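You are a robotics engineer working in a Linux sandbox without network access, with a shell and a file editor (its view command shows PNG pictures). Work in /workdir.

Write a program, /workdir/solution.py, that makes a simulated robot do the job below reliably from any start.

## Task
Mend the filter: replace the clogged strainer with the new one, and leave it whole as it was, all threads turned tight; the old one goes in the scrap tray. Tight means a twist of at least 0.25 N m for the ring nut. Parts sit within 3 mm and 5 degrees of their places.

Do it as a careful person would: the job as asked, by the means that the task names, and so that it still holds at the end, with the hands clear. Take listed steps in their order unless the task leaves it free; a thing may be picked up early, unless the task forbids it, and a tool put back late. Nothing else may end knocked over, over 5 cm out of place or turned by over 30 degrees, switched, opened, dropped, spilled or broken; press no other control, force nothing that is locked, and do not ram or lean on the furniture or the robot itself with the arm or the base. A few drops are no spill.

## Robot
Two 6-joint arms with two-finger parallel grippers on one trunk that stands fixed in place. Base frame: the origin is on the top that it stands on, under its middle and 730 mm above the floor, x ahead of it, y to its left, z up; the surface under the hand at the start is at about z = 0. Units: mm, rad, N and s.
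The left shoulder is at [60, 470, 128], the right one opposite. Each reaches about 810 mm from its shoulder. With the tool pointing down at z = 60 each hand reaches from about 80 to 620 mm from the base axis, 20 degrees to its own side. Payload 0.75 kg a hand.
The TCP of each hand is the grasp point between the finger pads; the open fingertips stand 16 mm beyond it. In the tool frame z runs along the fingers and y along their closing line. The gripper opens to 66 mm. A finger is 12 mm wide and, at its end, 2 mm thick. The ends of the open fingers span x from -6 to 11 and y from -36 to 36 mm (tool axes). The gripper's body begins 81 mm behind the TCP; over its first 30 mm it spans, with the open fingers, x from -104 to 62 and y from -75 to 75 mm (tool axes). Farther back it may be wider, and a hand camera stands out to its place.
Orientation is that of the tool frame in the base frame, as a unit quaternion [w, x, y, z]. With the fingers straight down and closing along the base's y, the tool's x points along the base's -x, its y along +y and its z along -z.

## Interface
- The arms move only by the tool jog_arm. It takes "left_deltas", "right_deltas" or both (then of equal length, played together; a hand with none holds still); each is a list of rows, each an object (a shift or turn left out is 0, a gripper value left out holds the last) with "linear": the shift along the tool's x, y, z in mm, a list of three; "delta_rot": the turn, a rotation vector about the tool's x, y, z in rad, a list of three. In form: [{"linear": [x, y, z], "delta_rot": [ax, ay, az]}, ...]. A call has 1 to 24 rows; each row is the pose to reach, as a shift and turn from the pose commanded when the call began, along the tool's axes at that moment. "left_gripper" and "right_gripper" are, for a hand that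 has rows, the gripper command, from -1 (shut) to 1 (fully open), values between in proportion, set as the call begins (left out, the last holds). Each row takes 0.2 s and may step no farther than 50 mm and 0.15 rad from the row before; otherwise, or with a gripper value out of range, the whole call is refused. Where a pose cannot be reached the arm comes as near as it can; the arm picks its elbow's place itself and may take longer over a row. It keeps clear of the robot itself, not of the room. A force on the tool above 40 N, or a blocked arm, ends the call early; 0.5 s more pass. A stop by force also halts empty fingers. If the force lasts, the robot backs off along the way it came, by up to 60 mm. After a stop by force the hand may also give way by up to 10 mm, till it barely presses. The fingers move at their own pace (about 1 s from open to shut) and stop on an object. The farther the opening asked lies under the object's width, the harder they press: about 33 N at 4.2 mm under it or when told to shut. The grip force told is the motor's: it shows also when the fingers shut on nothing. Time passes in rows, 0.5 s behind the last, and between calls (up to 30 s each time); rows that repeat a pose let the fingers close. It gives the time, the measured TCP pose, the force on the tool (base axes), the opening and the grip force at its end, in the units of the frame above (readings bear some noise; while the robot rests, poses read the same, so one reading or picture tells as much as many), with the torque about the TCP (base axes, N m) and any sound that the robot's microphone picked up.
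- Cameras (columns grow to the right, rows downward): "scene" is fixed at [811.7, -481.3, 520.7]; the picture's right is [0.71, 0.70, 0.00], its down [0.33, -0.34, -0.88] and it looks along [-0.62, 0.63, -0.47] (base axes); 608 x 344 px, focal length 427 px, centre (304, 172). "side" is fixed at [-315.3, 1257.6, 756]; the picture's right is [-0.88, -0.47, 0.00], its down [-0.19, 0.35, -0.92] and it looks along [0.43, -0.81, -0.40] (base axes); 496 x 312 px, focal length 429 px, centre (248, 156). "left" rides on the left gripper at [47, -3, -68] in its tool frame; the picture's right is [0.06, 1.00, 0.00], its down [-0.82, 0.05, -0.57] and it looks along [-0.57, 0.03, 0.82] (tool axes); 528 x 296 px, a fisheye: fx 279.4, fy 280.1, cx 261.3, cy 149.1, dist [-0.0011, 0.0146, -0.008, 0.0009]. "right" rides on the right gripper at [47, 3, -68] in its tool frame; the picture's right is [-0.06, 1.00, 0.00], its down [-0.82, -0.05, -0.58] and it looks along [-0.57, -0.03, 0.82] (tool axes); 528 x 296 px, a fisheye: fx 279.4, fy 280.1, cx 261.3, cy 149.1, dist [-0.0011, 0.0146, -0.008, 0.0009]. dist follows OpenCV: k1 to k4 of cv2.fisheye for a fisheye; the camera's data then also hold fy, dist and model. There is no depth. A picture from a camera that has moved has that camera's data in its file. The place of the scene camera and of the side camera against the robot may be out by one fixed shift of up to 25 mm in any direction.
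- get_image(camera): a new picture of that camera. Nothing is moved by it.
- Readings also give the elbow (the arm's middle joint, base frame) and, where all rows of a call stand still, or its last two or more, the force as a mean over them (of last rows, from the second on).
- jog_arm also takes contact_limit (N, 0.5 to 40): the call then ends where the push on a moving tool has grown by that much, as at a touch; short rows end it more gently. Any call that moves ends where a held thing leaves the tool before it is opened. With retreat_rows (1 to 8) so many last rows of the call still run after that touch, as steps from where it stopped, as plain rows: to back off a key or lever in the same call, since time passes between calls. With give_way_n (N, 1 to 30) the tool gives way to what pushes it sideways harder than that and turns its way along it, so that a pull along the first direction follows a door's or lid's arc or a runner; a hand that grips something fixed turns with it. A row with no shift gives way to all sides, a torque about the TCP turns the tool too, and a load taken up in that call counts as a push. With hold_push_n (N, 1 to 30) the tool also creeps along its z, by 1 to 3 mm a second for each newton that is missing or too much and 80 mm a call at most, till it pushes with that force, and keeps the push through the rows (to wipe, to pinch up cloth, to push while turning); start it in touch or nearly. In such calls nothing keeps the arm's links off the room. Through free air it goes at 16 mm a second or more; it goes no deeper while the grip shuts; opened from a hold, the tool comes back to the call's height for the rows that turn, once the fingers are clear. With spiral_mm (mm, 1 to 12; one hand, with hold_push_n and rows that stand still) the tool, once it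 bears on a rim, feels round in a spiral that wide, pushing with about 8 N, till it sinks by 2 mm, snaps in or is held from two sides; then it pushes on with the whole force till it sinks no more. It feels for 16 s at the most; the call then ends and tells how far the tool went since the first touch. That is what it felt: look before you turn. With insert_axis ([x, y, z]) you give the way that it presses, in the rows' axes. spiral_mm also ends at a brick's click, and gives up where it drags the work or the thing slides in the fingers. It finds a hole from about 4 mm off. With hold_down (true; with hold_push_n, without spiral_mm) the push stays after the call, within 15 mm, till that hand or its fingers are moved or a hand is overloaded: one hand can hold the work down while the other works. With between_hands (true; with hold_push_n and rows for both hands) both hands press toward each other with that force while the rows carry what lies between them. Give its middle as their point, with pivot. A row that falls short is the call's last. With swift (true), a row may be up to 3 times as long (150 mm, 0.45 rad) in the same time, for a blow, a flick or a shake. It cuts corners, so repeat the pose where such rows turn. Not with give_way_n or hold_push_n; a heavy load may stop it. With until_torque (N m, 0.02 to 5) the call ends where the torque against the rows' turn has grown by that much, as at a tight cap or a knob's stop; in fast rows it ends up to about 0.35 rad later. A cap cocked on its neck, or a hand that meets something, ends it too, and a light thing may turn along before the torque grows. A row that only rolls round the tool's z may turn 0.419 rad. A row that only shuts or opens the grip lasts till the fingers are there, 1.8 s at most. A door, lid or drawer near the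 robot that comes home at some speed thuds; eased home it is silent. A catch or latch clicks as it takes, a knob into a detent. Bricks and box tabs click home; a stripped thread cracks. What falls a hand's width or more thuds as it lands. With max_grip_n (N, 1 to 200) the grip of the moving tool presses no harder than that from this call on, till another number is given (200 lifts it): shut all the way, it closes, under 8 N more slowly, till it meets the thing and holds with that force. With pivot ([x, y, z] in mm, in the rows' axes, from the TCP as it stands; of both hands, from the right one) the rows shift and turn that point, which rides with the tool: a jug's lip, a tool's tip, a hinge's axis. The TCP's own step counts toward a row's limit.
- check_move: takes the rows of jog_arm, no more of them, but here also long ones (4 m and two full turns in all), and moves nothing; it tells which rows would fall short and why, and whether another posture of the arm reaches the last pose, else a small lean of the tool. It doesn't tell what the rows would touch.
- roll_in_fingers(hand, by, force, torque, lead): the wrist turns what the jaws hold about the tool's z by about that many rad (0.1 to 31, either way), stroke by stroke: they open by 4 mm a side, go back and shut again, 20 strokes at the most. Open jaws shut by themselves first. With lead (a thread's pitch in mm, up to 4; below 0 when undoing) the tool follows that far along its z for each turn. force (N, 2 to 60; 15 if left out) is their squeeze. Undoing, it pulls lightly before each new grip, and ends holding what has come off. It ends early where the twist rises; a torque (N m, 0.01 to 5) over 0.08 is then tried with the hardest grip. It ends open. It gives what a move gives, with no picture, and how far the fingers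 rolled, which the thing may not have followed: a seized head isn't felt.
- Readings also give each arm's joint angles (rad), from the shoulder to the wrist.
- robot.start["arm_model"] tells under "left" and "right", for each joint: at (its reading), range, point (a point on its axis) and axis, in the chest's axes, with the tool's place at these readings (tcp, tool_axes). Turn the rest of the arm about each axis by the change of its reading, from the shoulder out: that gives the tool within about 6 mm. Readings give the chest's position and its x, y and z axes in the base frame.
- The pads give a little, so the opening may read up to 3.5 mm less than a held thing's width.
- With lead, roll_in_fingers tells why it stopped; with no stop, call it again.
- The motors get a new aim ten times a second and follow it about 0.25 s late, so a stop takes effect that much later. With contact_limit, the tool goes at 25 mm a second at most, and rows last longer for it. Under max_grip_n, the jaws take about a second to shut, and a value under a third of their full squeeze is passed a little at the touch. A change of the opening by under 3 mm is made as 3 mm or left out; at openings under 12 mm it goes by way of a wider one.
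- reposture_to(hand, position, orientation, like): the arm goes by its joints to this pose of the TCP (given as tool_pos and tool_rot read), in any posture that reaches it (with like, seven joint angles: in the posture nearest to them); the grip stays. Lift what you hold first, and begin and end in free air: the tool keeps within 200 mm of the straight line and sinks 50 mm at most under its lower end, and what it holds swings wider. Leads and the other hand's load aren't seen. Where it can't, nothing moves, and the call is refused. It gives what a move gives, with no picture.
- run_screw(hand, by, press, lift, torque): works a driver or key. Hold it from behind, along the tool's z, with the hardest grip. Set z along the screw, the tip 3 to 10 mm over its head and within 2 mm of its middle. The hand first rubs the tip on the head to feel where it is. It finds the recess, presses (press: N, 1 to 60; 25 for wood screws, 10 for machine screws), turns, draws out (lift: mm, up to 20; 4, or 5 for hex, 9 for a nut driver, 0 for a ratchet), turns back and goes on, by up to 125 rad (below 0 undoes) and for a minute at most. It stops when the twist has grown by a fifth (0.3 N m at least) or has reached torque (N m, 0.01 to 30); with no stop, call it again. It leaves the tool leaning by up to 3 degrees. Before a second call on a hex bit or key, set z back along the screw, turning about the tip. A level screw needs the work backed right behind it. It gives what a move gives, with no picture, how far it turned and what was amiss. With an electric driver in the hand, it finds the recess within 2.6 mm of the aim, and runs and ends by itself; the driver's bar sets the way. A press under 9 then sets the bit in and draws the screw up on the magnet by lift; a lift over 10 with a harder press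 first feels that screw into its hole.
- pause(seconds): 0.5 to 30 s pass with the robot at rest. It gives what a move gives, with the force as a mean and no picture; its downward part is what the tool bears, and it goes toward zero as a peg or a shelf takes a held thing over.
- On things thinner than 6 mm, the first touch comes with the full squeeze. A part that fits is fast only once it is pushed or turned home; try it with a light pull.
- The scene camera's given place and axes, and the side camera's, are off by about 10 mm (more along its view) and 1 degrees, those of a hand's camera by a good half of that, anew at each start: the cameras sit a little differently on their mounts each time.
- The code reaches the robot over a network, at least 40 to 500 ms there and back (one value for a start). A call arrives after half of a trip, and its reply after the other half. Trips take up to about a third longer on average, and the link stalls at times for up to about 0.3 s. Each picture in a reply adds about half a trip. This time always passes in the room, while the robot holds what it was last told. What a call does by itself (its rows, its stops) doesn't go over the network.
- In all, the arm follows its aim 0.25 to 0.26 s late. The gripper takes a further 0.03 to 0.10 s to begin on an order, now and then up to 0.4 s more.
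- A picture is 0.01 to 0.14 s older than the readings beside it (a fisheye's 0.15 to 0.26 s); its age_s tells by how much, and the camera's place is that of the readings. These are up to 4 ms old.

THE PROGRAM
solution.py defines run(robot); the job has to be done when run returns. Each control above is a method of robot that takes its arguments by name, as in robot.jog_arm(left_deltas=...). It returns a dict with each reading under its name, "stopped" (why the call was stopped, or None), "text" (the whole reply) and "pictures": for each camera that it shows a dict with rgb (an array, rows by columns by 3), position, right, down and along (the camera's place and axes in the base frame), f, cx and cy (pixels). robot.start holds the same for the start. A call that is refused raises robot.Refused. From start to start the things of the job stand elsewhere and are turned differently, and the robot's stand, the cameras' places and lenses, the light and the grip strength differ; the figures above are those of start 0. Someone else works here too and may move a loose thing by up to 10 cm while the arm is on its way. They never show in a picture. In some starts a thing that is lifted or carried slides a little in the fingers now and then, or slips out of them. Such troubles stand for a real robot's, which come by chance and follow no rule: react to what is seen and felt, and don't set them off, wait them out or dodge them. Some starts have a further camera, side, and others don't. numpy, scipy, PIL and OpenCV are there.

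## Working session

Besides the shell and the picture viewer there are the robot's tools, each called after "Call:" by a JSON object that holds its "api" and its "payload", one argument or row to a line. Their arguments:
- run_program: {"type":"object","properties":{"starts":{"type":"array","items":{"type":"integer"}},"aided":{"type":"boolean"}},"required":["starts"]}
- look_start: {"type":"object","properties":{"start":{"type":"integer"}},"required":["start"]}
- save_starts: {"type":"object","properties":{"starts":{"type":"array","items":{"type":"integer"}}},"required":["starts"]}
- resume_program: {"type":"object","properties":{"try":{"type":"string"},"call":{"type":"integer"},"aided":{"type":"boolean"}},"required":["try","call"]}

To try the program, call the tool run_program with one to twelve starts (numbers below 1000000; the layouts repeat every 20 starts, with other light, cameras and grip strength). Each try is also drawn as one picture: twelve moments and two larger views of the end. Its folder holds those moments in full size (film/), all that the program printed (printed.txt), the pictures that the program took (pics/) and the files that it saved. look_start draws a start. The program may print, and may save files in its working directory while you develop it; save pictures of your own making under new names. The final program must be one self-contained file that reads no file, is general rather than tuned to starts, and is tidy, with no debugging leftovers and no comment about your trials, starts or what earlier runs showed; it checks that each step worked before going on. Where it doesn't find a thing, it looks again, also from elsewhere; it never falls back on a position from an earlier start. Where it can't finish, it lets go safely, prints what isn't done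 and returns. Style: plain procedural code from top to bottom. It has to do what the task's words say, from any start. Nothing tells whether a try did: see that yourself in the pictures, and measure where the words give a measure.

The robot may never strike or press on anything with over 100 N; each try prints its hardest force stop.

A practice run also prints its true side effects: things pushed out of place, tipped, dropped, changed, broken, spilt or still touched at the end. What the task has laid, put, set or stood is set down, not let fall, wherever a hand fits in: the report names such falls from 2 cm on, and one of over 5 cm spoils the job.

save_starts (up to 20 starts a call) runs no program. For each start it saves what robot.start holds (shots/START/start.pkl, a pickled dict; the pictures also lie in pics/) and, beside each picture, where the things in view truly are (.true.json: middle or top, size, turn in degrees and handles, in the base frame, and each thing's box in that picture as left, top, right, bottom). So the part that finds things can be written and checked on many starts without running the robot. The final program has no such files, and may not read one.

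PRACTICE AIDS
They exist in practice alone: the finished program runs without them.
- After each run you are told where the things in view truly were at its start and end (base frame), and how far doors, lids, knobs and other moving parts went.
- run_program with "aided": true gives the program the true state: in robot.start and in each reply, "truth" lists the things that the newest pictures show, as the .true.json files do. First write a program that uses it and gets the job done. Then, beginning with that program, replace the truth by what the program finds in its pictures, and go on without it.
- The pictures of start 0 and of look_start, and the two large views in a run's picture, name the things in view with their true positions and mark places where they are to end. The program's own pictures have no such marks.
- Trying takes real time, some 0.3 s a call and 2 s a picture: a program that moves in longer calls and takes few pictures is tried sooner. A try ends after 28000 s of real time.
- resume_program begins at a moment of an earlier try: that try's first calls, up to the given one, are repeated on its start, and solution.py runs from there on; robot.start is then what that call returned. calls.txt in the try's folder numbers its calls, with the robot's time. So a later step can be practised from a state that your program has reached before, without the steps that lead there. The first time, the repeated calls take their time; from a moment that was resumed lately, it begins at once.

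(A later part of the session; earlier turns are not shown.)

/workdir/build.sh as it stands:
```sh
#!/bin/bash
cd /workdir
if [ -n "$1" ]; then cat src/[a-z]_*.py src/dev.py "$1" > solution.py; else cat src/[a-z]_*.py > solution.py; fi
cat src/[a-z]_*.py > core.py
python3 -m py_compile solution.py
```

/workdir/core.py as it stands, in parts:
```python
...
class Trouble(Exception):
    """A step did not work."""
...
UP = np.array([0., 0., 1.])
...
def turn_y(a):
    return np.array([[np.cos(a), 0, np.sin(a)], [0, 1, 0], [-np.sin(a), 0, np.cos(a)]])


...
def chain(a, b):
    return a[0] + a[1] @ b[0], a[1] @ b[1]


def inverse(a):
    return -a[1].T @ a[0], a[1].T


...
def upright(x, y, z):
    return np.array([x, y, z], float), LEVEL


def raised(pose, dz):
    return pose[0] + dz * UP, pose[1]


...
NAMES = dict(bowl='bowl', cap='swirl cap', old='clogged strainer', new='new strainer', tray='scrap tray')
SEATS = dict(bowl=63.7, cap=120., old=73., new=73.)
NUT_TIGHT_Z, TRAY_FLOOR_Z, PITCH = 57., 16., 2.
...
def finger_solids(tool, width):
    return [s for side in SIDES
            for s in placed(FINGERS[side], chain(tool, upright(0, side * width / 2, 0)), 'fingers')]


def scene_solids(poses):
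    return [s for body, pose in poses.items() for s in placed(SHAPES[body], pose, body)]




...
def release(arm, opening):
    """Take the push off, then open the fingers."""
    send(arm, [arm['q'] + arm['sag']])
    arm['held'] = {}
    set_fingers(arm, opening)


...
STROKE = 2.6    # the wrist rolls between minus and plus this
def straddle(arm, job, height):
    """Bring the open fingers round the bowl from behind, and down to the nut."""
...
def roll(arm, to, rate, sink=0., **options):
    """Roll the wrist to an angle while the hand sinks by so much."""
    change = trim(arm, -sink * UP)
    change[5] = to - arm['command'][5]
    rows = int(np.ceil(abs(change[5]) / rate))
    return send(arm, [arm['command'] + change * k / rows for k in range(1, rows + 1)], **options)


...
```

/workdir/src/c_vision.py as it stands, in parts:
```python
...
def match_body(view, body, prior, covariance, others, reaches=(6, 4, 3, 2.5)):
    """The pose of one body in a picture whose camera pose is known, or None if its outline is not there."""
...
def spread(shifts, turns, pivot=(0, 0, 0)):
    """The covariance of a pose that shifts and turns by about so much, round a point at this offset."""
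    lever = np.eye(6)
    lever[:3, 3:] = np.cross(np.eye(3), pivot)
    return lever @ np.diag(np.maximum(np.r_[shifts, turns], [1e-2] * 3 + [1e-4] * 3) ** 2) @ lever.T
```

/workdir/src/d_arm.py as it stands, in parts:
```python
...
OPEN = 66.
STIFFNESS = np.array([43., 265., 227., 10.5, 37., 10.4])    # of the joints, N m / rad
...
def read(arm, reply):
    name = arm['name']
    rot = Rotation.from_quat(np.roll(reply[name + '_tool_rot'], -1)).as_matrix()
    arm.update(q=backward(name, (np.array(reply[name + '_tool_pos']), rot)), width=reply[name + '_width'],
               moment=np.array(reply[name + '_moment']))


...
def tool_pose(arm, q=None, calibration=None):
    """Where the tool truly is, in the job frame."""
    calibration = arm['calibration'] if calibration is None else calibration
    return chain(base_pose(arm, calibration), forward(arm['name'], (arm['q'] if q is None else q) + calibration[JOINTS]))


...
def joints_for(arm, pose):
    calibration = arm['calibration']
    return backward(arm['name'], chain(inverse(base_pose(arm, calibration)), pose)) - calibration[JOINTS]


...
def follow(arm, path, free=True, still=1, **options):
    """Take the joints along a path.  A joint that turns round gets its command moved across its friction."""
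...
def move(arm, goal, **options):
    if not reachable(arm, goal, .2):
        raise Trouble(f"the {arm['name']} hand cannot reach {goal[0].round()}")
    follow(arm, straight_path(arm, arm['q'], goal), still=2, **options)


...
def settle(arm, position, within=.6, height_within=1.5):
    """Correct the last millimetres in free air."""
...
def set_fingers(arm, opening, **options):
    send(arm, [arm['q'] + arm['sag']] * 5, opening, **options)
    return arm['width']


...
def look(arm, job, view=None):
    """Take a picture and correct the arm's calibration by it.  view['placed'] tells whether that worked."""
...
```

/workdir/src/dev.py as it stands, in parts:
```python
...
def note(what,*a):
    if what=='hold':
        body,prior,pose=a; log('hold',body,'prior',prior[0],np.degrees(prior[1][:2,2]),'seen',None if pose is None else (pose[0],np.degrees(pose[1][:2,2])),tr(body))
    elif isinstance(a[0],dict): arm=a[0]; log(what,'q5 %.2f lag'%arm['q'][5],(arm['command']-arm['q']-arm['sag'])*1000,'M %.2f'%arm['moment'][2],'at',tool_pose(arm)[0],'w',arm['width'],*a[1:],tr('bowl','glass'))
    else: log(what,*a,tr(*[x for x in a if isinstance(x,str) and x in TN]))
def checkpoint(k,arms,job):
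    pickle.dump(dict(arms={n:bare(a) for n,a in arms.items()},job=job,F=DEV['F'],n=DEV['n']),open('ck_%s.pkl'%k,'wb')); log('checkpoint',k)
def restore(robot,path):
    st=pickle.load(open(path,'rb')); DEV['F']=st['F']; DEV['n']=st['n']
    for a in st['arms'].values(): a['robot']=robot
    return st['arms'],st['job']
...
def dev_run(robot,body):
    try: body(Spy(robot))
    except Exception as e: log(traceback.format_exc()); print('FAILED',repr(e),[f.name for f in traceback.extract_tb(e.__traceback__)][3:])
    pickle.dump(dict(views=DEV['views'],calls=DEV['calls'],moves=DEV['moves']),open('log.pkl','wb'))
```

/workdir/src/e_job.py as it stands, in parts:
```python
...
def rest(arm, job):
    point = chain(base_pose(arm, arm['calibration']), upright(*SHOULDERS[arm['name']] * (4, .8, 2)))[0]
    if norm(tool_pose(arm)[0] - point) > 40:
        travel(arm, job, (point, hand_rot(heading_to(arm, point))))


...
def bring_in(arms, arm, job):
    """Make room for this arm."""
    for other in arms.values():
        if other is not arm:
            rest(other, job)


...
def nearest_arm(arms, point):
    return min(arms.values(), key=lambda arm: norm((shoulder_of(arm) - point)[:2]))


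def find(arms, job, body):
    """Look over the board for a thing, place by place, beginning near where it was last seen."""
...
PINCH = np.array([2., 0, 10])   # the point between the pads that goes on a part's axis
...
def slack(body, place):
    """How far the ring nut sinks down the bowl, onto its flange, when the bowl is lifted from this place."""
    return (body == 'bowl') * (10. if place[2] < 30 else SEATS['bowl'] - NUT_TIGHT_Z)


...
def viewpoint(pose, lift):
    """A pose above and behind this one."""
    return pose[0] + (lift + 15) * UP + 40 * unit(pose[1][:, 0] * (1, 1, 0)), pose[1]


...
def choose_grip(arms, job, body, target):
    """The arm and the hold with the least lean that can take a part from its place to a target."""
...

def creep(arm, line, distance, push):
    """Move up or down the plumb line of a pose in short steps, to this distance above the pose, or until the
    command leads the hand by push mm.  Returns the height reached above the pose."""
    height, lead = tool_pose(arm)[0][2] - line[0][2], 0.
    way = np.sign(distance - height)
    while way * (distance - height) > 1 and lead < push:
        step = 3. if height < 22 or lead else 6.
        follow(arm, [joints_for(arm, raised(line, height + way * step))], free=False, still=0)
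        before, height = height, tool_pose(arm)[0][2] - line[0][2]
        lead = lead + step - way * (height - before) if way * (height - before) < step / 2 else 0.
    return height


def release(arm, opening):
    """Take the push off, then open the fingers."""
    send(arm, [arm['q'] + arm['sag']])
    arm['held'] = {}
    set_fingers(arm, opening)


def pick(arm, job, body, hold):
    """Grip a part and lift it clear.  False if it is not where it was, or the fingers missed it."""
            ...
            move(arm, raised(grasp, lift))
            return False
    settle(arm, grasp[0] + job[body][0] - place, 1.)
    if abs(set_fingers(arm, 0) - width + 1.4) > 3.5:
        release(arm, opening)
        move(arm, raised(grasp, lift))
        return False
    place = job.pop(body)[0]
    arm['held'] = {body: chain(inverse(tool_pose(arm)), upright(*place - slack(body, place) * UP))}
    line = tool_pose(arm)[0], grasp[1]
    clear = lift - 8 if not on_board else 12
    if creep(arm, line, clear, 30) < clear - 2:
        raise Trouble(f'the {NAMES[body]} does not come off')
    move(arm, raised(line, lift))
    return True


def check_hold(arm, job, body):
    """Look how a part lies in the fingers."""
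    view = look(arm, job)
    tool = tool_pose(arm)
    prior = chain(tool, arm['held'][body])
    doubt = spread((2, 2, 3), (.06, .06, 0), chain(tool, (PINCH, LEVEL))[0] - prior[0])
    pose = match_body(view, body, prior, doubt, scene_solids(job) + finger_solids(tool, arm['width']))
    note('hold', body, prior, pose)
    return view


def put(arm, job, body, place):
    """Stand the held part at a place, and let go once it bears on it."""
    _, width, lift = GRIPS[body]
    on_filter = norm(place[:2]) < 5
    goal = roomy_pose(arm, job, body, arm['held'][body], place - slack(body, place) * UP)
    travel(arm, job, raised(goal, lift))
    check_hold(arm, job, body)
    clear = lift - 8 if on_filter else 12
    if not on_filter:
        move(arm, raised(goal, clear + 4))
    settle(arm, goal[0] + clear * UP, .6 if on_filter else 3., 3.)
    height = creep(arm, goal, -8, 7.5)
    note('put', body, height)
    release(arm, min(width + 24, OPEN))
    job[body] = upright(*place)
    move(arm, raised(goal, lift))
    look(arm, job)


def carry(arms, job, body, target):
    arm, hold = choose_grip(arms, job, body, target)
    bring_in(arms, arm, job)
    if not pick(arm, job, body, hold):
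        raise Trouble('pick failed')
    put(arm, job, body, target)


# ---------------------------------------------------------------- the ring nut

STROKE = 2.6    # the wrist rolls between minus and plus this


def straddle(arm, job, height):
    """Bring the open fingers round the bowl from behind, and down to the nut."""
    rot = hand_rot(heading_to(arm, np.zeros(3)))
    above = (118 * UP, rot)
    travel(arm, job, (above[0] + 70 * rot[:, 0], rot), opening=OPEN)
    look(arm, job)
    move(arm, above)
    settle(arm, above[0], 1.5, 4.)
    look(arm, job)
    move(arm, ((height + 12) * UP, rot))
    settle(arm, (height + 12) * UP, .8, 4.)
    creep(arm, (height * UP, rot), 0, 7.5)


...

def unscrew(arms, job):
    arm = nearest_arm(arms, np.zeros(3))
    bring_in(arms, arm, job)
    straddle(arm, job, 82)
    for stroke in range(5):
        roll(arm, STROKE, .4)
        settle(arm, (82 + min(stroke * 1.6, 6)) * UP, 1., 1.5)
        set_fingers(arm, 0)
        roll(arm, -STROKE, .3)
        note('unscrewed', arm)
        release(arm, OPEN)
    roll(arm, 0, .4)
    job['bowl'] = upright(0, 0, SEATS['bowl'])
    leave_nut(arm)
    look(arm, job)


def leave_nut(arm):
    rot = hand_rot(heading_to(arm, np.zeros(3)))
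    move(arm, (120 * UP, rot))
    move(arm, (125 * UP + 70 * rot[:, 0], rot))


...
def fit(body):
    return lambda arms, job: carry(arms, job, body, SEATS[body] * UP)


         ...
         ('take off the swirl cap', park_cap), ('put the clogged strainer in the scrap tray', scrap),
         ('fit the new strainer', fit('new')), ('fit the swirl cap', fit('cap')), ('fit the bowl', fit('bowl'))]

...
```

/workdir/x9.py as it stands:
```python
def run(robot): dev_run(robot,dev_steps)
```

View /workdir/v/a.png

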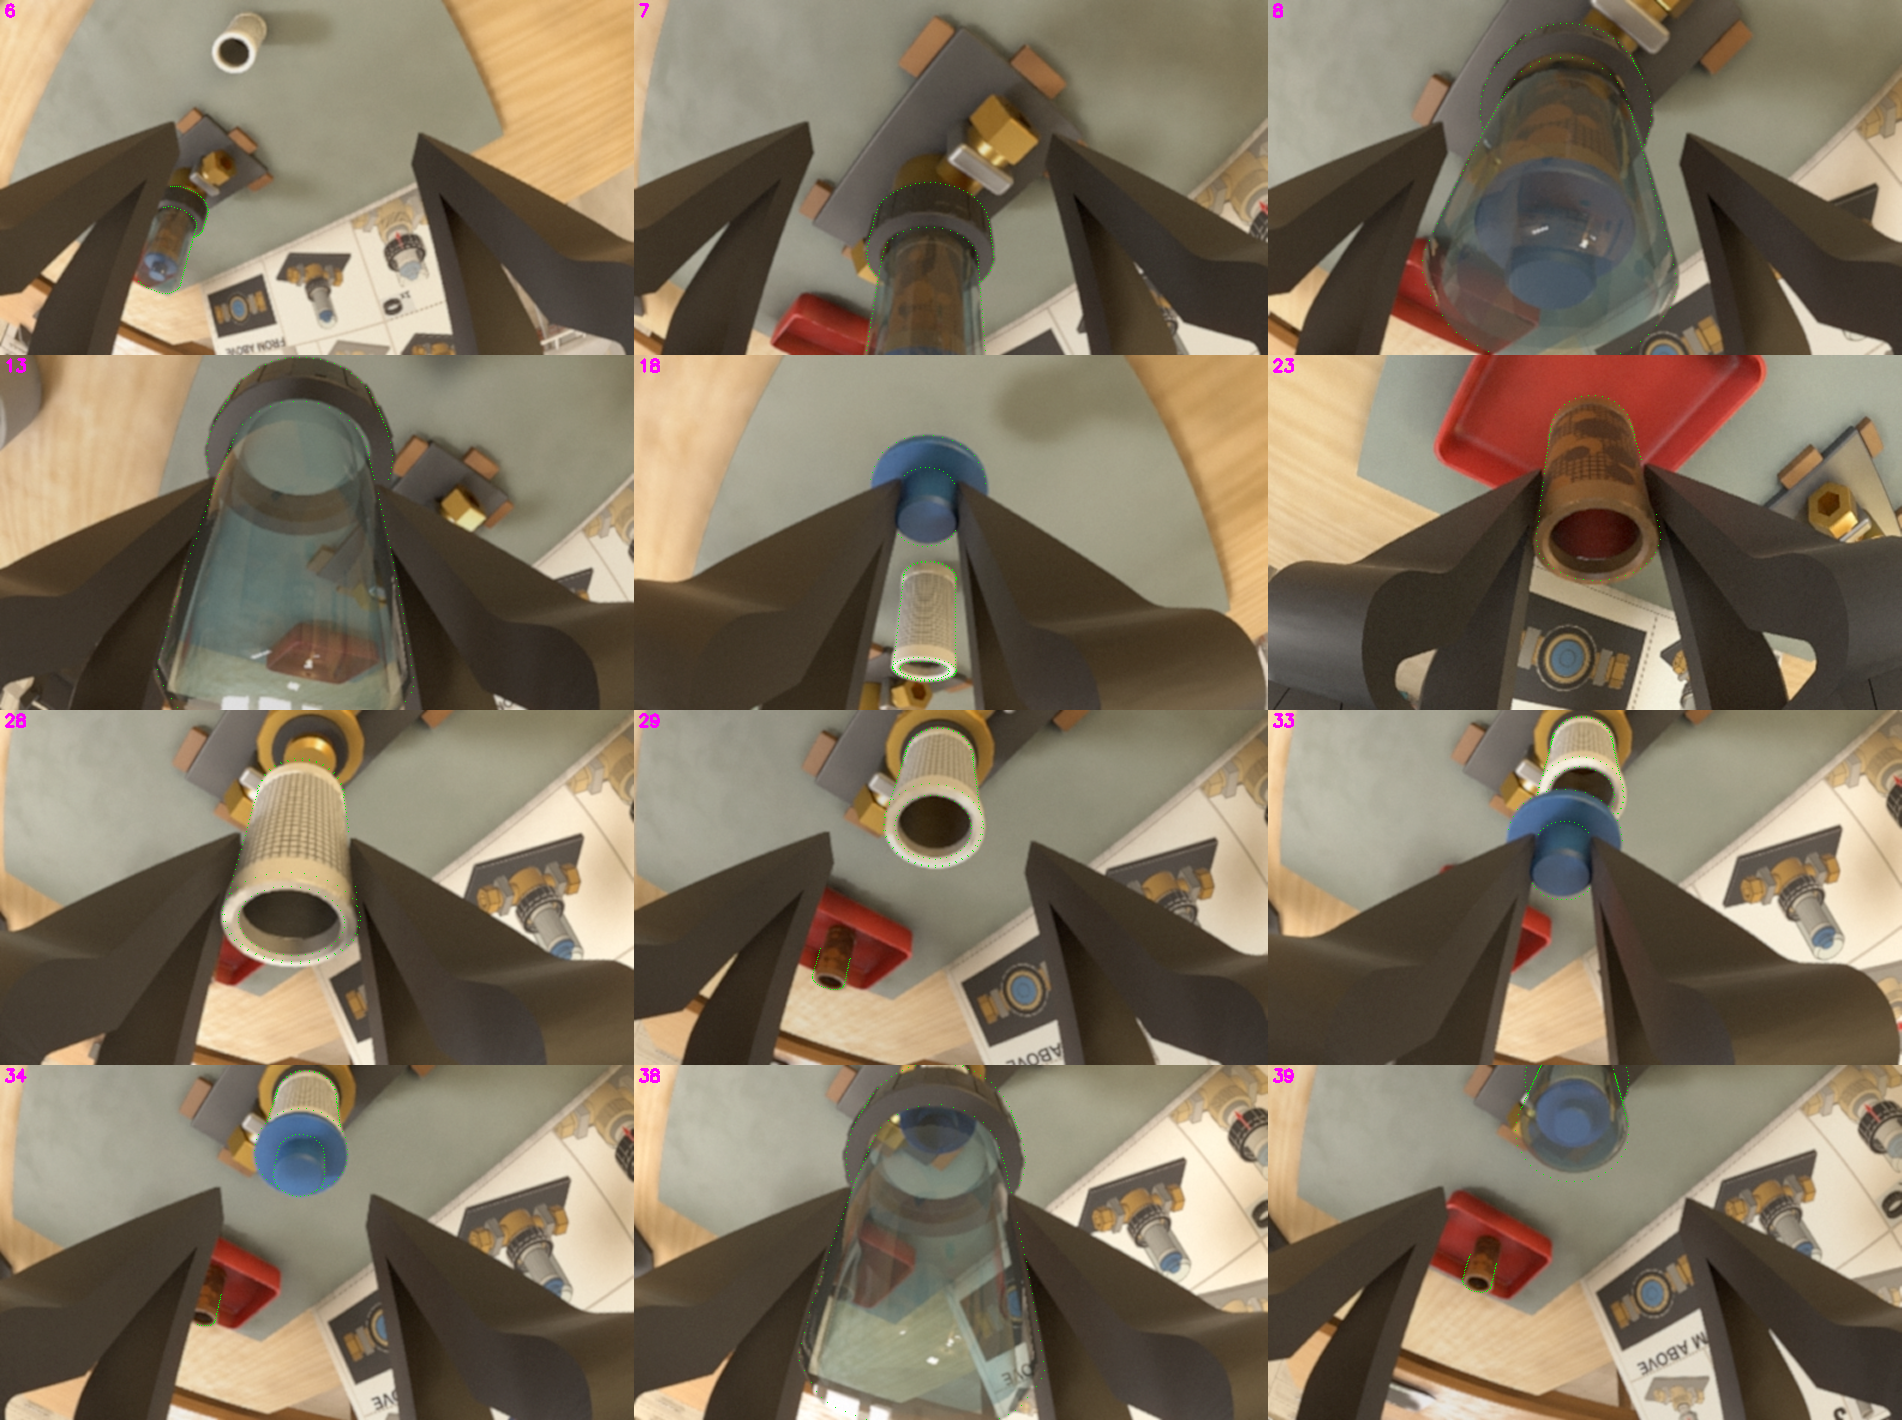

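```bash
cd /workdir && sed -n '/STEP 3/,/STEP 4/p' runs/013_start0/log.txt | tail -16 | cut -c1-150; cat > x10.py <<'EOF'
def body(robot):
    arms,job=restore(robot,'/workdir/runs/013_start0/ck_8.pkl'); arm=arms['left']
    straddle(arm,job,88); checkpoint(20,arms,job)
    z=88; total=0
    for s in range(6):
        roll(arm,-STROKE,.4); settle(arm,z*UP,1.,1.5); look(arm,job); checkpoint(21+s,arms,job)
        set_fingers(arm,0); note('grip',arm)
        roll(arm,arm['command'][5]+.01,.3,2.)
        while arm['command'][5]<STROKE-.01:
            lag=arm['command'][5]-arm['q'][5]
            d=.04 if lag>.016 else (.12 if total>17.5 else .87)
            total+=d; roll(arm,min(STROKE,arm['command'][5]+d),.3,d/np.pi); note('in %.2f'%total,arm)
            if arm['command'][5]-arm['q'][5]>.05: release(arm,OPEN); note('done',arm); return
        z=max(tool_pose(arm)[0][2],82); release(arm,OPEN)
def run(robot): dev_run(robot,body)
EOF
./build.sh x10.py
```

```text
#143 hold cap prior [-138.7  238.9   42.3] [-0.2  0.6] seen (array([-138.2,  239.0,   40.4]), array([ 2.1, -1.1])) cap[-138.0  240.0   44.0] y-85 t1
#144   mv l 1 at [-138.6  238.8   59.2] miss [ 0.6 -1.3  0.2] 0.3 w 14.6 Fz 5.1 cap[-139.0  239.0   30.0] y-85 t0
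#145   mv l 1 at [-139.5  239.7   55.2] miss [-0.2  0.1  0.1] 0.1 w 14.6 Fz 3.4 cap[-140.0  240.0   26.0] y-85 t1
#146   mv l 1 at [-139.8  240.2   51.9] miss [-0.6  0.2 -0.4] 0.1 w 14.6 Fz 2.6 cap[-140.0  241.0   22.0] y-84 t0
#147   mv l 1 at [-139.1  240.0   49.2] miss [0.1 0.0 0.3] 0.2 w 14.6 Fz 5.4 cap[-140.0  241.0   19.0] y-85 t0
#148   mv l 1 at [-139.5  240.5   46.3] miss [-0.3  0.5  0.1] 0.2 w 14.6 Fz 5.5 cap[-140.0  241.0   17.0] y-85 t0
#149   mv l 1 at [-139.2  239.5   42.7] miss [-0.1 -0.5 -0.6] 0.4 w 14.6 Fz 5.1 cap[-140.0  240.0   13.0] y-84 t0
#150   mv l 1 at [-138.7  239.1   41.6] miss [ 0.5 -0.9  2.0] 0.4 w 14.6 Fz 13.0 cap[-139.0  240.0   12.0] y-84 t0
#151   mv l 1 at [-138.2  238.7   41.6] miss [ 1.0 -1.4  2.9] 0.6 w 14.6 Fz 20.1 cap[-139.0  239.0   12.0] y-85 t0
#152   mv l 1 at [-138.2  238.2   41.2] miss [ 1.0 -1.8  2.6] 0.8 w 14.6 Fz 23.9 cap[-139.0  239.0   12.0] y-84 t0
#153   mv l 1 at [-138.1  238.1   41.1] miss [ 1.1 -1.9  2.9] 0.8 w 14.6 Fz 26.3 cap[-139.0  239.0   12.0] y-84 t0
#153 put cap -1.8379092300897923 cap[-139.0  239.0   12.0] y-84 t0
#156   mv l 2 at [-139.2  241.4   70.2] miss [ 0.0  1.4 -0.8] 0.2 w 39.4 Fz -7.5 
#157 look 19 l True at [-139.3  241.6   70.1] corr [-0.1  0.2 -0.1] [-0.0 -0.0  0.0]
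#157 checkpoint 4
#157 STEP 4 put the clogged strainer in the scrap tray
```

Call:
{"api": "resume_program", "payload": {
  "try": "013_start0",
  "call": 314,
  "aided": true
}}

```text
start 0: the program ran to its end; ended at 482 s after 77 calls; force stops 0; side effects: none; picture: runs/014_start0/film.png
truly, at the start (base frame, mm): strainer middle [297.0, 187.0, 40.0], turned -54.0 degrees; swirl cap middle [375.0, 20.0, 132.0], turned -90.0 degrees; filter bowl middle [375.0, 20.0, 109.0], turned -90.0 degrees; ring nut middle [375.0, 20.0, 67.0], turned -90.0 degrees; clogged strainer middle [375.0, 20.0, 101.0], turned -90.0 degrees; scrap tray top [415.0, -195.0, 16.0], turned -90.0 degrees; filter head middle [375.0, 20.0, 49.0], turned -90.0 degrees; scrap tray middle [415.0, -195.0, 26.0], turned -90.0 degrees; water filter job board middle [355.0, 20.0, 10.0], turned -90.0 degrees; leaflet middle [637.0, 20.0, 133.0], turned -90.0 degrees
truly, at the end (base frame, mm): strainer middle [376.0, 19.0, 101.0], turned -60.0 degrees; swirl cap middle [376.0, 19.0, 132.0], turned -85.0 degrees; filter bowl middle [375.0, 19.0, 109.0], turned 93.0 degrees; ring nut middle [375.0, 19.0, 67.0], turned -99.0 degrees; clogged strainer middle [419.0, -195.0, 44.0], turned -110.0 degrees; scrap tray top [415.0, -195.0, 16.0], turned -90.0 degrees; filter head middle [375.0, 19.0, 49.0], turned -90.0 degrees; water filter job board middle [355.0, 20.0, 10.0], turned -90.0 degrees; scrap tray middle [415.0, -195.0, 26.0], turned -90.0 degrees; leaflet middle [637.0, 20.0, 133.0], turned -90.0 degrees
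```

```bash
cd /workdir && cut -c1-190 runs/014_start0/log.txt | grep -v "  mv" | sed 's/  */ /g'
```

```text
#316 look 0 l True at [-38.1 55.9 113.4] corr [-0.1 0.1 -0.1] [-0.0 0.0 -0.0]
#319 look 1 l True at [ 0.1 0.6 119.7] corr [ 0.1 0.3 -0.3] [-0.0 0.0 0.0]
#322 checkpoint 20
#327 look 2 l True at [-0.5 0.5 87.0] corr [-0.2 0.1 0.2] [ 0.0 0.0 -0.0]
#327 checkpoint 21
#328 grip q5 -2.60 lag [-1.0 -2.7 2.9 -1.6 -2.6 0.5] M 0.00 at [ 0.2 1.0 86.5] w 56.7 bowl[ 0.0 0.0 63.6] y-47 t0 glass[ 0.0 0.0 67.0] y-91 t0
#330 in 0.87 q5 -1.73 lag [-0.6 0.1 5.2 -4.0 -1.6 14.0] M 0.06 at [ 0.9 0.4 86.4] w 56.7 bowl[ 0.0 0.0 62.6] y-96 t0 glass[ 0.0 0.0 67.0] y-91 t0
#331 in 1.74 q5 -0.86 lag [-1.4 2.4 0.9 -1.3 4.1 15.9] M 0.04 at [ 1.0 0.2 86.1] w 56.7 bowl[ 0.0 0.0 62.6] y-146 t0 glass[ 0.0 0.0 67.0] y-91 t0
#332 in 2.61 q5 0.01 lag [ 0.7 0.5 5.0 -4.2 2.4 8.1] M 0.05 at [ 0.8 -0.6 86.0] w 56.7 bowl[ 0.0 0.0 62.6] y164 t0 glass[ 0.0 0.0 67.0] y-91 t0
#333 in 3.48 q5 0.88 lag [ 1.2 2.2 1.7 -2.9 4.2 10.9] M 0.09 at [ 0.2 -0.7 85.7] w 56.5 bowl[ 0.0 0.0 62.6] y115 t0 glass[ 0.0 0.0 67.0] y-91 t0
#334 in 4.35 q5 1.75 lag [ 0.7 1.3 3.9 -1.8 -0.2 14.6] M 0.07 at [-0.0 -0.3 85.6] w 56.3 bowl[ 0.0 0.0 61.6] y66 t0 glass[ 0.0 0.0 67.0] y-91 t0
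#335 in 5.22 q5 2.59 lag [-0.2 0.6 5.1 0.6 -3.1 8.7] M 0.09 at [-0.2 0.1 85.2] w 56.3 bowl[ 0.0 0.0 61.6] y18 t0 glass[ 0.0 0.0 67.0] y-91 t0
#339 look 3 l True at [-0.3 0.5 84.2] corr [-0.1 0.3 0.1] [-0.0 -0.0 -0.0]
#339 checkpoint 22
#340 grip q5 -2.60 lag [ 0.1 0.4 -0.7 -1.9 0.0 5.8] M 0.03 at [-0.1 0.8 84.2] w 55.6 bowl[ 0.0 0.0 61.6] y18 t0 glass[ 0.0 0.0 67.0] y-91 t0
#342 in 6.09 q5 -1.72 lag [ 0.4 5.5 -3.7 -3.8 2.4 14.0] M 0.08 at [ 0.1 0.9 83.8] w 55.4 bowl[ 0.0 0.0 61.6] y-31 t0 glass[ 0.0 0.0 67.0] y-91 t0
#343 in 6.96 q5 -0.85 lag [ 0.1 2.5 2.1 -3.6 -0.5 11.6] M 0.08 at [ 0.5 0.5 83.6] w 55.4 bowl[ 0.0 0.0 61.6] y-81 t0 glass[ 0.0 0.0 67.0] y-91 t0
#344 in 7.83 q5 0.01 lag [ 0.4 1.1 3.6 -2.0 1.5 17.7] M 0.04 at [ 0.5 -0.3 83.0] w 55.4 bowl[ 0.0 0.0 60.6] y-130 t0 glass[ 0.0 0.0 67.0] y-91 t0
#345 in 8.70 q5 0.89 lag [ 1.6 1.4 3.3 -3.5 1.8 11.3] M 0.08 at [ 0.2 -0.5 82.8] w 55.4 bowl[ 0.0 0.0 60.6] y-180 t0 glass[ 0.0 0.0 67.0] y-91 t0
#346 in 9.57 q5 1.76 lag [ 1.4 1.6 2.7 -1.2 -1.3 8.8] M 0.07 at [-0.5 -0.1 82.5] w 55.4 bowl[ 0.0 0.0 60.6] y130 t0 glass[ 0.0 0.0 67.0] y-91 t0
#347 in 10.44 q5 2.59 lag [ 0.8 2.4 0.9 -1.1 -1.6 13.9] M 0.09 at [-0.5 0.4 82.1] w 55.4 bowl[ 0.0 0.0 59.6] y83 t0 glass[ 0.0 0.0 67.0] y-91 t0
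#352 look 4 l True at [-0.3 -0.4 81.6] corr [-0.2 0.3 0.2] [ 0.0 -0.0 0.0]
#352 checkpoint 23
#353 grip q5 -2.59 lag [-1.2 1.3 -3.4 -0.0 2.1 0.0] M -0.02 at [ 0.1 0.2 81.3] w 55.1 bowl[ 0.0 0.0 59.6] y84 t0 glass[ 0.0 0.0 67.0] y-91 t0
#355 in 11.31 q5 -1.73 lag [ 0.9 2.4 1.6 -4.7 -3.6 16.8] M 0.08 at [-0.1 0.1 81.2] w 55.3 bowl[ 0.0 0.0 59.6] y34 t0 glass[ 0.0 0.0 67.0] y-91 t0
#356 in 12.18 q5 -0.85 lag [-0.5 3.3 -1.0 -1.7 -2.4 10.6] M 0.05 at [-0.1 0.4 80.6] w 55.3 bowl[ 0.0 0.0 59.6] y-16 t0 glass[ 1.0 0.0 67.0] y-91 t0
#357 in 13.05 q5 0.01 lag [ 0.6 3.5 -2.3 -5.7 -1.4 13.7] M 0.06 at [-0.0 0.6 80.1] w 55.1 bowl[ 0.0 0.0 59.6] y-66 t0 glass[ 1.0 0.0 67.0] y-91 t0
#358 in 13.92 q5 0.88 lag [ 1.2 2.5 0.3 -9.4 -2.6 11.3] M 0.04 at [ 0.5 0.6 80.0] w 55.1 bowl[ 1.0 0.0 59.6] y-116 t0 glass[ 1.0 0.0 67.0] y-91 t0
#359 in 14.79 q5 1.75 lag [-2.2 1.4 1.1 -2.0 -1.4 13.5] M 0.05 at [ 1.0 0.5 79.3] w 55.1 bowl[ 0.0 0.0 58.6] y-166 t0 glass[ 1.0 0.0 67.0] y-91 t0
#360 in 15.66 q5 2.58 lag [-1.7 1.4 1.6 -2.5 -0.1 18.5] M 0.13 at [ 1.1 0.1 79.3] w 55.1 bowl[ 0.0 0.0 58.6] y146 t0 glass[ 1.0 -1.0 67.0] y-112 t0
#368 look 5 l True at [-0.0 -0.8 82.7] corr [-0.2 -0.2 -0.1] [ 0.0 -0.0 0.0]
#368 checkpoint 24
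#369 grip q5 -2.60 lag [-0.8 1.5 -1.7 -0.4 2.1 -0.8] M -0.03 at [ 0.4 -0.6 83.0] w 55.6 bowl[ 0.0 0.0 58.6] y146 t0 glass[ 0.0 -1.0 67.0] y93 t0
#371 in 16.53 q5 -1.73 lag [ 1.4 7.3 -5.8 -2.9 3.5 11.2] M 0.08 at [-0.3 -0.7 82.7] w 55.6 bowl[ 0.0 0.0 58.6] y96 t0 glass[ 0.0 -1.0 67.0] y93 t0
#372 in 17.40 q5 -0.86 lag [-0.3 5.5 -3.0 1.9 -2.4 11.3] M 0.08 at [-0.7 -0.1 82.3] w 55.6 bowl[ 0.0 -1.0 57.6] y46 t0 glass[ 0.0 -1.0 67.0] y93 t0
#373 in 18.27 q5 0.02 lag [ 0.9 8.6 -7.7 -4.2 -1.0 8.2] M 0.05 at [-0.6 0.6 82.3] w 55.4 bowl[ 0.0 -1.0 57.6] y-5 t0 glass[ 0.0 -1.0 67.0] y93 t0
#374 in 18.39 q5 0.13 lag [ 0.8 7.0 -4.6 -4.3 -3.7 10.7] M 0.11 at [-0.5 0.6 82.3] w 55.4 bowl[ 0.0 -1.0 57.6] y-12 t0 glass[ 0.0 -1.0 67.0] y93 t0
#375 in 18.51 q5 0.26 lag [ 0.6 5.6 -2.2 -4.5 -6.0 7.3] M 0.07 at [-0.4 0.7 82.2] w 55.4 bowl[ 0.0 -1.0 57.6] y-19 t0 glass[ 0.0 -1.0 67.0] y93 t0
#376 in 18.63 q5 0.38 lag [ 1.2 9.8 -9.9 -6.4 1.6 4.5] M 0.04 at [-0.3 0.7 82.2] w 55.4 bowl[ 0.0 -1.0 57.6] y-26 t0 glass[ 0.0 -1.0 67.0] y93 t0
#377 in 18.75 q5 0.49 lag [ 1.3 10.6 -11.0 -6.6 2.7 13.6] M 0.09 at [-0.3 0.7 82.2] w 55.4 bowl[ 0.0 -1.0 57.6] y-32 t0 glass[ 0.0 -1.0 67.0] y93 t0
#378 in 18.87 q5 0.61 lag [ 1.2 10.6 -11.0 -6.8 3.0 10.4] M 0.05 at [-0.2 0.7 82.3] w 55.4 bowl[ 0.0 -1.0 57.6] y-39 t0 glass[ 0.0 -1.0 67.0] y93 t0
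#379 in 18.99 q5 0.73 lag [ 1.0 10.8 -10.8 -6.8 3.0 14.2] M 0.07 at [-0.1 0.7 82.4] w 55.4 bowl[ 0.0 -1.0 57.6] y-46 t0 glass[ 0.0 -1.0 67.0] y93 t0
#380 in 19.11 q5 0.85 lag [ 0.6 7.4 -4.9 -6.6 -1.4 10.5] M 0.06 at [ 0.2 0.6 82.2] w 55.4 bowl[ 0.0 -1.0 57.6] y-53 t0 glass[ 0.0 -1.0 67.0] y93 t0
#381 in 19.23 q5 0.97 lag [ 0.4 7.2 -4.4 -6.4 -1.6 13.0] M 0.08 at [ 0.3 0.6 82.2] w 55.4 bowl[ 0.0 -1.0 57.6] y-60 t0 glass[ 0.0 -1.0 67.0] y93 t0
#382 in 19.35 q5 1.09 lag [ 0.8 9.2 -7.8 -8.0 2.0 13.5] M 0.06 at [ 0.4 0.6 82.3] w 55.4 bowl[ 0.0 -1.0 57.6] y-67 t0 glass[ 0.0 -1.0 67.0] y93 t0
#383 in 19.47 q5 1.21 lag [-0.8 7.8 -4.9 -3.6 -0.2 11.6] M 0.09 at [ 0.5 0.5 82.3] w 55.4 bowl[ 0.0 -1.0 57.6] y-74 t0 glass[ 0.0 -1.0 67.0] y93 t0
#384 in 19.59 q5 1.33 lag [-0.3 7.7 -4.6 -5.0 -0.5 13.2] M 0.11 at [ 0.5 0.5 82.3] w 55.4 bowl[ 0.0 -1.0 57.6] y-81 t0 glass[ 0.0 -1.0 67.0] y93 t0
#385 in 19.71 q5 1.45 lag [-0.6 6.5 -2.5 -4.4 -1.8 17.3] M 0.10 at [ 0.6 0.4 82.2] w 55.4 bowl[ 0.0 -1.0 57.6] y-87 t0 glass[ 0.0 -1.0 67.0] y93 t0
#386 in 19.83 q5 1.55 lag [-0.4 8.7 -6.5 -4.7 2.0 35.5] M 0.30 at [ 0.6 0.4 82.2] w 55.4 bowl[ 0.0 -1.0 56.6] y-93 t0 glass[ 0.0 -1.0 67.0] y93 t0
#387 in 19.87 q5 1.58 lag [-1.1 7.1 -3.6 -3.3 -0.6 41.3] M 0.38 at [ 0.7 0.4 82.2] w 55.4 bowl[ 0.0 -1.0 56.6] y-95 t0 glass[ 0.0 -1.0 67.0] y93 t0
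#388 in 19.91 q5 1.61 lag [-1.2 8.6 -6.2 -3.1 1.9 49.6] M 0.48 at [ 0.7 0.4 82.2] w 55.4 bowl[ 0.0 -1.0 56.6] y-97 t0 glass[ 0.0 -1.0 67.0] y93 t0
#389 in 19.95 q5 1.64 lag [-1.0 8.0 -5.2 -3.5 1.0 62.5] M 0.58 at [ 0.7 0.4 82.2] w 55.4 bowl[ 0.0 -1.0 56.6] y-98 t0 glass[ 0.0 -1.0 67.0] y93 t0
#391 done q5 1.64 lag [ 1.3 0.9 -1.5 -1.8 1.4 3.3] M 0.00 at [ 0.4 0.2 82.2] w 66.1 bowl[ 0.0 -1.0 56.6] y-99 t0 glass[ 0.0 -1.0 67.0] y93 t0
```

```bash
cd /workdir
python3 - <<'EOF'
s=open('src/e_job.py').read()
a=s.index("def creep("); b=s.index("def release(")
s=s[:a]+'''def creep(arm, line, distance, push):
    """Move up or down the plumb line of a pose in short steps, to this distance above the pose, or until the
    command leads the hand by push mm (by less at the pose itself).  Returns the height reached above the pose."""
    height, lead = tool_pose(arm)[0][2] - line[0][2], 0.
    way = np.sign(distance - height)
    while way * (distance - height) > 1 and lead < (4.4 if way < 0 and height < 2.5 else push):
        step = 3. if height < 22 or lead else 6.
        follow(arm, [joints_for(arm, raised(line, height + way * step))], free=False, still=0)
        before, height = height, tool_pose(arm)[0][2] - line[0][2]
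        lead = lead + step - way * (height - before) if way * (height - before) < step / 2 else 0.
    return height


'''+s[b:]
s=s.replace('''    arm['held'] = {body: chain(inverse(tool_pose(arm)), upright(*place - slack(body, place) * UP))}
''','''    position, rot = chain(inverse(tool_pose(arm)), upright(*place - slack(body, place) * UP))
    arm['held'] = {body: (position * (1, 0, 1), turn_y(np.arctan2(rot[0, 2], rot[2, 2])))}
''')
a=s.index("def check_hold("); b=s.index("def put(")
s=s[:a]+'''def check_hold(arm, job, body):
    """Look how a part lies in the fingers: it can slide along the pads and swing about their closing line."""
    view = look(arm, job)
    tool = tool_pose(arm)
    prior = chain(tool, arm['held'][body])
    axes = np.kron(np.eye(2), tool[1])
    doubt = axes @ spread((3, .5, 3), (.01, .08, .01), PINCH - arm['held'][body][0]) @ axes.T
    pose = match_body(view, body, prior, doubt, scene_solids(job) + finger_solids(tool, arm['width']))
    note('hold', body, prior, pose)
    return view


'''+s[b:]
s=s.replace('''    height = creep(arm, goal, -8, 7.5)
    note('put', body, height)
''','''    height = creep(arm, goal, -8, 10)
    note('put', body, height)
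    check_hold(arm, job, body)
''')
s=s.replace('''    move(arm, raised(goal, lift))
    look(arm, job)
''','''    move(arm, raised(goal, lift))
    move(arm, viewpoint(goal, lift))
    look(arm, job)
''')
a=s.index("def carry("); b=s.index("# ---------------------------------------------------------------- the ring nut")
s=s[:a]+'''def carry(arms, job, body, target):
    for _ in range(4):
        arm, hold = choose_grip(arms, job, body, target)
        bring_in(arms, arm, job)
        if pick(arm, job, body, hold):
            return put(arm, job, body, target)
        if job[body][0][2] < 30:
            find(arms, job, body)
    raise Trouble(f'the {NAMES[body]} could not be gripped')


'''+s[b:]
s=s.replace('''STROKE = 2.6    # the wrist rolls between minus and plus this
''','''STROKE = 2.6        # the wrist rolls between minus and plus this
NUT_GRIP = 26.5     # the tool's height over the nut's lower edge; any lower, the hand would rub on the bowl
TIGHT = .45         # N m
''')
a=s.index("def unscrew("); b=s.index("def leave_nut(")
s=s[:a]+'''def regrip(arm, angle, nut_z):
    roll(arm, angle, .4)
    settle(arm, (nut_z + NUT_GRIP) * UP, 1., 1.8)
    if abs(set_fingers(arm, 0) - 56) > 3:
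        raise Trouble('the fingers are not on the ring nut')


def twist(arm):
    """The torque with which the wrist turns the nut."""
    return STIFFNESS[5] * (arm['command'][5] - arm['q'][5])


def unscrew(arms, job):
    arm = nearest_arm(arms, np.zeros(3))
    bring_in(arms, arm, job)
    nut_z = NUT_TIGHT_Z
    straddle(arm, job, nut_z + NUT_GRIP)
    for stroke in range(5):
        regrip(arm, STROKE, nut_z)
        roll(arm, -STROKE, .3)
        note('unscrewed', arm)
        release(arm, OPEN)
        nut_z = min(nut_z + PITCH * STROKE / np.pi, SEATS['bowl'])
    roll(arm, 0, .4)
    job['bowl'] = upright(0, 0, SEATS['bowl'])
    leave_nut(arm)
    look(arm, job)


def tighten(arms, job):
    arm = nearest_arm(arms, np.zeros(3))
    bring_in(arms, arm, job)
    turned, tight = 0., False
    straddle(arm, job, SEATS['bowl'] + NUT_GRIP)
    while not tight and turned < 35:
        regrip(arm, -STROKE, max(SEATS['bowl'] - PITCH * turned / 2 / np.pi, NUT_TIGHT_Z))
        roll(arm, arm['command'][5] + .01, .3, 1.5)
        while not tight and arm['command'][5] < STROKE:
            step = .04 if twist(arm) > .22 else .13 if turned > 13 else .87
            roll(arm, arm['command'][5] + step, .2, PITCH * step / 2 / np.pi * (turned < 20))
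            turned, tight = turned + step, twist(arm) > TIGHT
            note('in %.2f' % turned, arm)
        release(arm, OPEN)
    roll(arm, 0, .4)
    job['bowl'] = upright(0, 0, NUT_TIGHT_Z)
    leave_nut(arm)
    look(arm, job)
    rest(arm, job)


'''+s[b:]
s=s.replace("('fit the bowl', fit('bowl'))]","('fit the bowl', fit('bowl')),\n         ('tighten the ring nut', tighten)]")
s=s.replace("creep(arm, (height * UP, rot), 0, 7.5)","creep(arm, (height * UP, rot), 0, 10)")
open('src/e_job.py','w').write(s)
EOF
./build.sh x9.py
```

```text
(no output)
```

Call:
{"api": "run_program", "payload": {
  "starts": [41,43,51,54,58,55],
  "aided": true
}}

```text
start 41: the program ran to its end; ended at 666 s after 486 calls; force stops 0; side effects: none; picture: runs/015_start41/film.png
truly, at the start (base frame, mm): strainer middle [368.0, -5.0, 40.0], turned -143.0 degrees; swirl cap middle [275.0, -30.0, 132.0], turned -90.0 degrees; filter bowl middle [275.0, -30.0, 109.0], turned -90.0 degrees; ring nut middle [275.0, -30.0, 67.0], turned -90.0 degrees; clogged strainer middle [275.0, -30.0, 101.0], turned -90.0 degrees; scrap tray top [315.0, -245.0, 16.0], turned -90.0 degrees; scrap tray middle [315.0, -245.0, 26.0], turned -90.0 degrees; filter head middle [275.0, -30.0, 49.0], turned -90.0 degrees; water filter job board middle [255.0, -30.0, 10.0], turned -90.0 degrees; leaflet middle [537.0, -30.0, 133.0], turned -90.0 degrees
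truly, at the end (base frame, mm): strainer middle [275.0, -30.0, 101.0], turned -134.0 degrees; swirl cap middle [275.0, -30.0, 132.0], turned -88.0 degrees; filter bowl middle [275.0, -30.0, 109.0], turned -91.0 degrees; ring nut middle [275.0, -30.0, 67.0], turned -37.0 degrees; clogged strainer middle [319.0, -245.0, 44.0], turned -113.0 degrees; scrap tray top [315.0, -245.0, 16.0], turned -90.0 degrees; scrap tray middle [315.0, -245.0, 26.0], turned -90.0 degrees; filter head middle [275.0, -30.0, 49.0], turned -90.0 degrees; water filter job board middle [255.0, -30.0, 10.0], turned -90.0 degrees
ck 1:20 2:72 3:116 4:159 5:200 6:243 7:282 8:328 9:486

start 43: the program ran to its end; ended at 536 s after 431 calls; force stops 0; side effects: none; picture: runs/015_start43/film.png
truly, at the start (base frame, mm): strainer middle [299.0, 14.0, 40.0], turned -103.0 degrees; swirl cap middle [375.0, 70.0, 132.0], turned -90.0 degrees; filter bowl middle [375.0, 70.0, 109.0], turned -90.0 degrees; ring nut middle [375.0, 70.0, 67.0], turned -90.0 degrees; clogged strainer middle [375.0, 70.0, 101.0], turned -90.0 degrees; scrap tray top [415.0, -145.0, 16.0], turned -90.0 degrees; filter head middle [375.0, 70.0, 49.0], turned -90.0 degrees; water filter job board middle [355.0, 70.0, 10.0], turned -90.0 degrees; scrap tray middle [415.0, -145.0, 26.0], turned -90.0 degrees; leaflet middle [637.0, 70.0, 133.0], turned -90.0 degrees
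truly, at the end (base frame, mm): strainer middle [376.0, 69.0, 101.0], turned -93.0 degrees; swirl cap middle [376.0, 69.0, 132.0], turned -86.0 degrees; filter bowl middle [376.0, 69.0, 109.0], turned -94.0 degrees; ring nut middle [376.0, 69.0, 67.0], turned -108.0 degrees; clogged strainer middle [417.0, -145.0, 44.0], turned -107.0 degrees; scrap tray top [415.0, -145.0, 16.0], turned -90.0 degrees; scrap tray middle [415.0, -145.0, 26.0], turned -90.0 degrees; filter head middle [376.0, 69.0, 49.0], turned -90.0 degrees; water filter job board middle [355.0, 70.0, 10.0], turned -90.0 degrees
ck 1:21 2:70 3:123 4:161 5:204 6:241 7:272 8:319 9:431

start 51: the program ran to its end; ended at 343 s after 233 calls; force stops 0; side effects: none; picture: runs/015_start51/film.png
truly, at the start (base frame, mm): strainer middle [465.0, -91.0, 40.0], turned -34.0 degrees; swirl cap middle [375.0, -80.0, 132.0], turned -90.0 degrees; filter bowl middle [375.0, -80.0, 109.0], turned -90.0 degrees; ring nut middle [375.0, -80.0, 67.0], turned -90.0 degrees; clogged strainer middle [375.0, -80.0, 101.0], turned -90.0 degrees; scrap tray top [415.0, -295.0, 16.0], turned -90.0 degrees; scrap tray middle [415.0, -295.0, 26.0], turned -90.0 degrees; filter head middle [375.0, -80.0, 49.0], turned -90.0 degrees; water filter job board middle [355.0, -80.0, 10.0], turned -90.0 degrees
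truly, at the end (base frame, mm): strainer middle [465.0, -91.0, 40.0], turned -34.0 degrees; swirl cap middle [239.0, -320.0, 24.0], turned -98.0 degrees; filter bowl middle [236.0, -198.0, 54.0], turned -82.0 degrees; ring nut middle [236.0, -199.0, 23.0], turned -35.0 degrees; clogged strainer middle [419.0, -295.0, 44.0], turned -114.0 degrees; scrap tray top [415.0, -295.0, 16.0], turned -90.0 degrees; filter head middle [375.0, -80.0, 49.0], turned -90.0 degrees; water filter job board middle [355.0, -80.0, 10.0], turned -90.0 degrees; scrap tray middle [415.0, -295.0, 26.0], turned -90.0 degrees; leaflet middle [637.0, -80.0, 133.0], turned -90.0 degrees
ck 1:20 2:65 3:114 4:151 5:191
FAILED Trouble('the new strainer could not be gripped') ['carry']

start 54: the program ran to its end; ended at 475 s after 305 calls; force stops 0; side effects: none; picture: runs/015_start54/film.png
truly, at the start (base frame, mm): strainer middle [457.0, 68.0, 40.0], turned -71.0 degrees; swirl cap middle [375.0, 70.0, 132.0], turned -90.0 degrees; filter bowl middle [375.0, 70.0, 109.0], turned -90.0 degrees; ring nut middle [375.0, 70.0, 67.0], turned -90.0 degrees; clogged strainer middle [375.0, 70.0, 101.0], turned -90.0 degrees; scrap tray top [415.0, -145.0, 16.0], turned -90.0 degrees; filter head middle [375.0, 70.0, 49.0], turned -90.0 degrees; scrap tray middle [415.0, -145.0, 26.0], turned -90.0 degrees; water filter job board middle [355.0, 70.0, 10.0], turned -90.0 degrees; leaflet middle [637.0, 70.0, 133.0], turned -90.0 degrees
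truly, at the end (base frame, mm): strainer middle [375.0, 70.0, 101.0], turned -76.0 degrees; swirl cap middle [375.0, 70.0, 132.0], turned -86.0 degrees; filter bowl middle [229.0, 181.0, 54.0], turned -98.0 degrees; ring nut middle [229.0, 181.0, 23.0], turned -48.0 degrees; clogged strainer middle [419.0, -144.0, 44.0], turned -108.0 degrees; scrap tray top [415.0, -145.0, 16.0], turned -90.0 degrees; filter head middle [375.0, 70.0, 49.0], turned -90.0 degrees; water filter job board middle [355.0, 70.0, 10.0], turned -90.0 degrees; scrap tray middle [415.0, -145.0, 26.0], turned -90.0 degrees; leaflet middle [637.0, 70.0, 133.0], turned -90.0 degrees
ck 1:19 2:82 3:138 4:175 5:216 6:253 7:286
FAILED Trouble('the left hand was stopped: stopped in row 7 (left hand): the held thing left the tool; the commanded pose is now the measured one') ['carry', 'pick', 'move', 'follow', 'follow']

start 58: the program ran to its end; ended at 346 s after 271 calls; force stops 0; side effects: none; picture: runs/015_start58/film.png
truly, at the start (base frame, mm): strainer middle [363.0, 287.0, 40.0], turned -174.0 degrees; swirl cap middle [375.0, 70.0, 132.0], turned -90.0 degrees; filter bowl middle [375.0, 70.0, 109.0], turned -90.0 degrees; ring nut middle [375.0, 70.0, 67.0], turned -90.0 degrees; clogged strainer middle [375.0, 70.0, 101.0], turned -90.0 degrees; scrap tray top [415.0, -145.0, 16.0], turned -90.0 degrees; scrap tray middle [415.0, -145.0, 26.0], turned -90.0 degrees; filter head middle [375.0, 70.0, 49.0], turned -90.0 degrees; water filter job board middle [355.0, 70.0, 10.0], turned -90.0 degrees; leaflet middle [637.0, 70.0, 133.0], turned -90.0 degrees
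truly, at the end (base frame, mm): strainer middle [442.0, 346.0, 40.0], turned -176.0 degrees; swirl cap middle [236.0, 109.0, 24.0], turned -82.0 degrees; filter bowl middle [275.0, 230.0, 54.0], turned -87.0 degrees; ring nut middle [274.0, 230.0, 23.0], turned -44.0 degrees; clogged strainer middle [419.0, -144.0, 44.0], turned -107.0 degrees; scrap tray top [415.0, -145.0, 16.0], turned -90.0 degrees; filter head middle [375.0, 70.0, 49.0], turned -90.0 degrees; scrap tray middle [415.0, -145.0, 26.0], turned -90.0 degrees; water filter job board middle [355.0, 70.0, 10.0], turned -90.0 degrees; leaflet middle [637.0, 70.0, 133.0], turned -90.0 degrees
ck 1:19 2:71 3:131 4:179 5:228
FAILED Trouble('the new strainer could not be gripped') ['carry']

start 55: the program ran to its end; ended at 320 s after 249 calls; force stops 0; side effects: none; picture: runs/015_start55/film.png
truly, at the start (base frame, mm): strainer middle [321.0, 186.0, 40.0], turned 142.0 degrees; swirl cap middle [275.0, -30.0, 132.0], turned -90.0 degrees; filter bowl middle [275.0, -30.0, 109.0], turned -90.0 degrees; ring nut middle [275.0, -30.0, 67.0], turned -90.0 degrees; clogged strainer middle [275.0, -30.0, 101.0], turned -90.0 degrees; scrap tray top [315.0, -245.0, 16.0], turned -90.0 degrees; scrap tray middle [315.0, -245.0, 26.0], turned -90.0 degrees; filter head middle [275.0, -30.0, 49.0], turned -90.0 degrees; water filter job board middle [255.0, -30.0, 10.0], turned -90.0 degrees; leaflet middle [541.0, -37.0, 133.0], turned -91.0 degrees
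truly, at the end (base frame, mm): strainer middle [321.0, 186.0, 40.0], turned 142.0 degrees; swirl cap middle [135.0, -70.0, 24.0], turned -73.0 degrees; filter bowl middle [174.0, -190.0, 54.0], turned -88.0 degrees; ring nut middle [174.0, -191.0, 23.0], turned -45.0 degrees; clogged strainer middle [316.0, -246.0, 44.0], turned -121.0 degrees; scrap tray top [315.0, -245.0, 16.0], turned -90.0 degrees; scrap tray middle [315.0, -245.0, 26.0], turned -90.0 degrees; filter head middle [275.0, -30.0, 49.0], turned -90.0 degrees; water filter job board middle [255.0, -30.0, 10.0], turned -90.0 degrees; leaflet middle [541.0, -37.0, 133.0], turned -91.0 degrees
ck 1:20 2:69 3:119 4:158 5:198
FAILED Trouble('the new strainer could not be gripped') ['carry']
```

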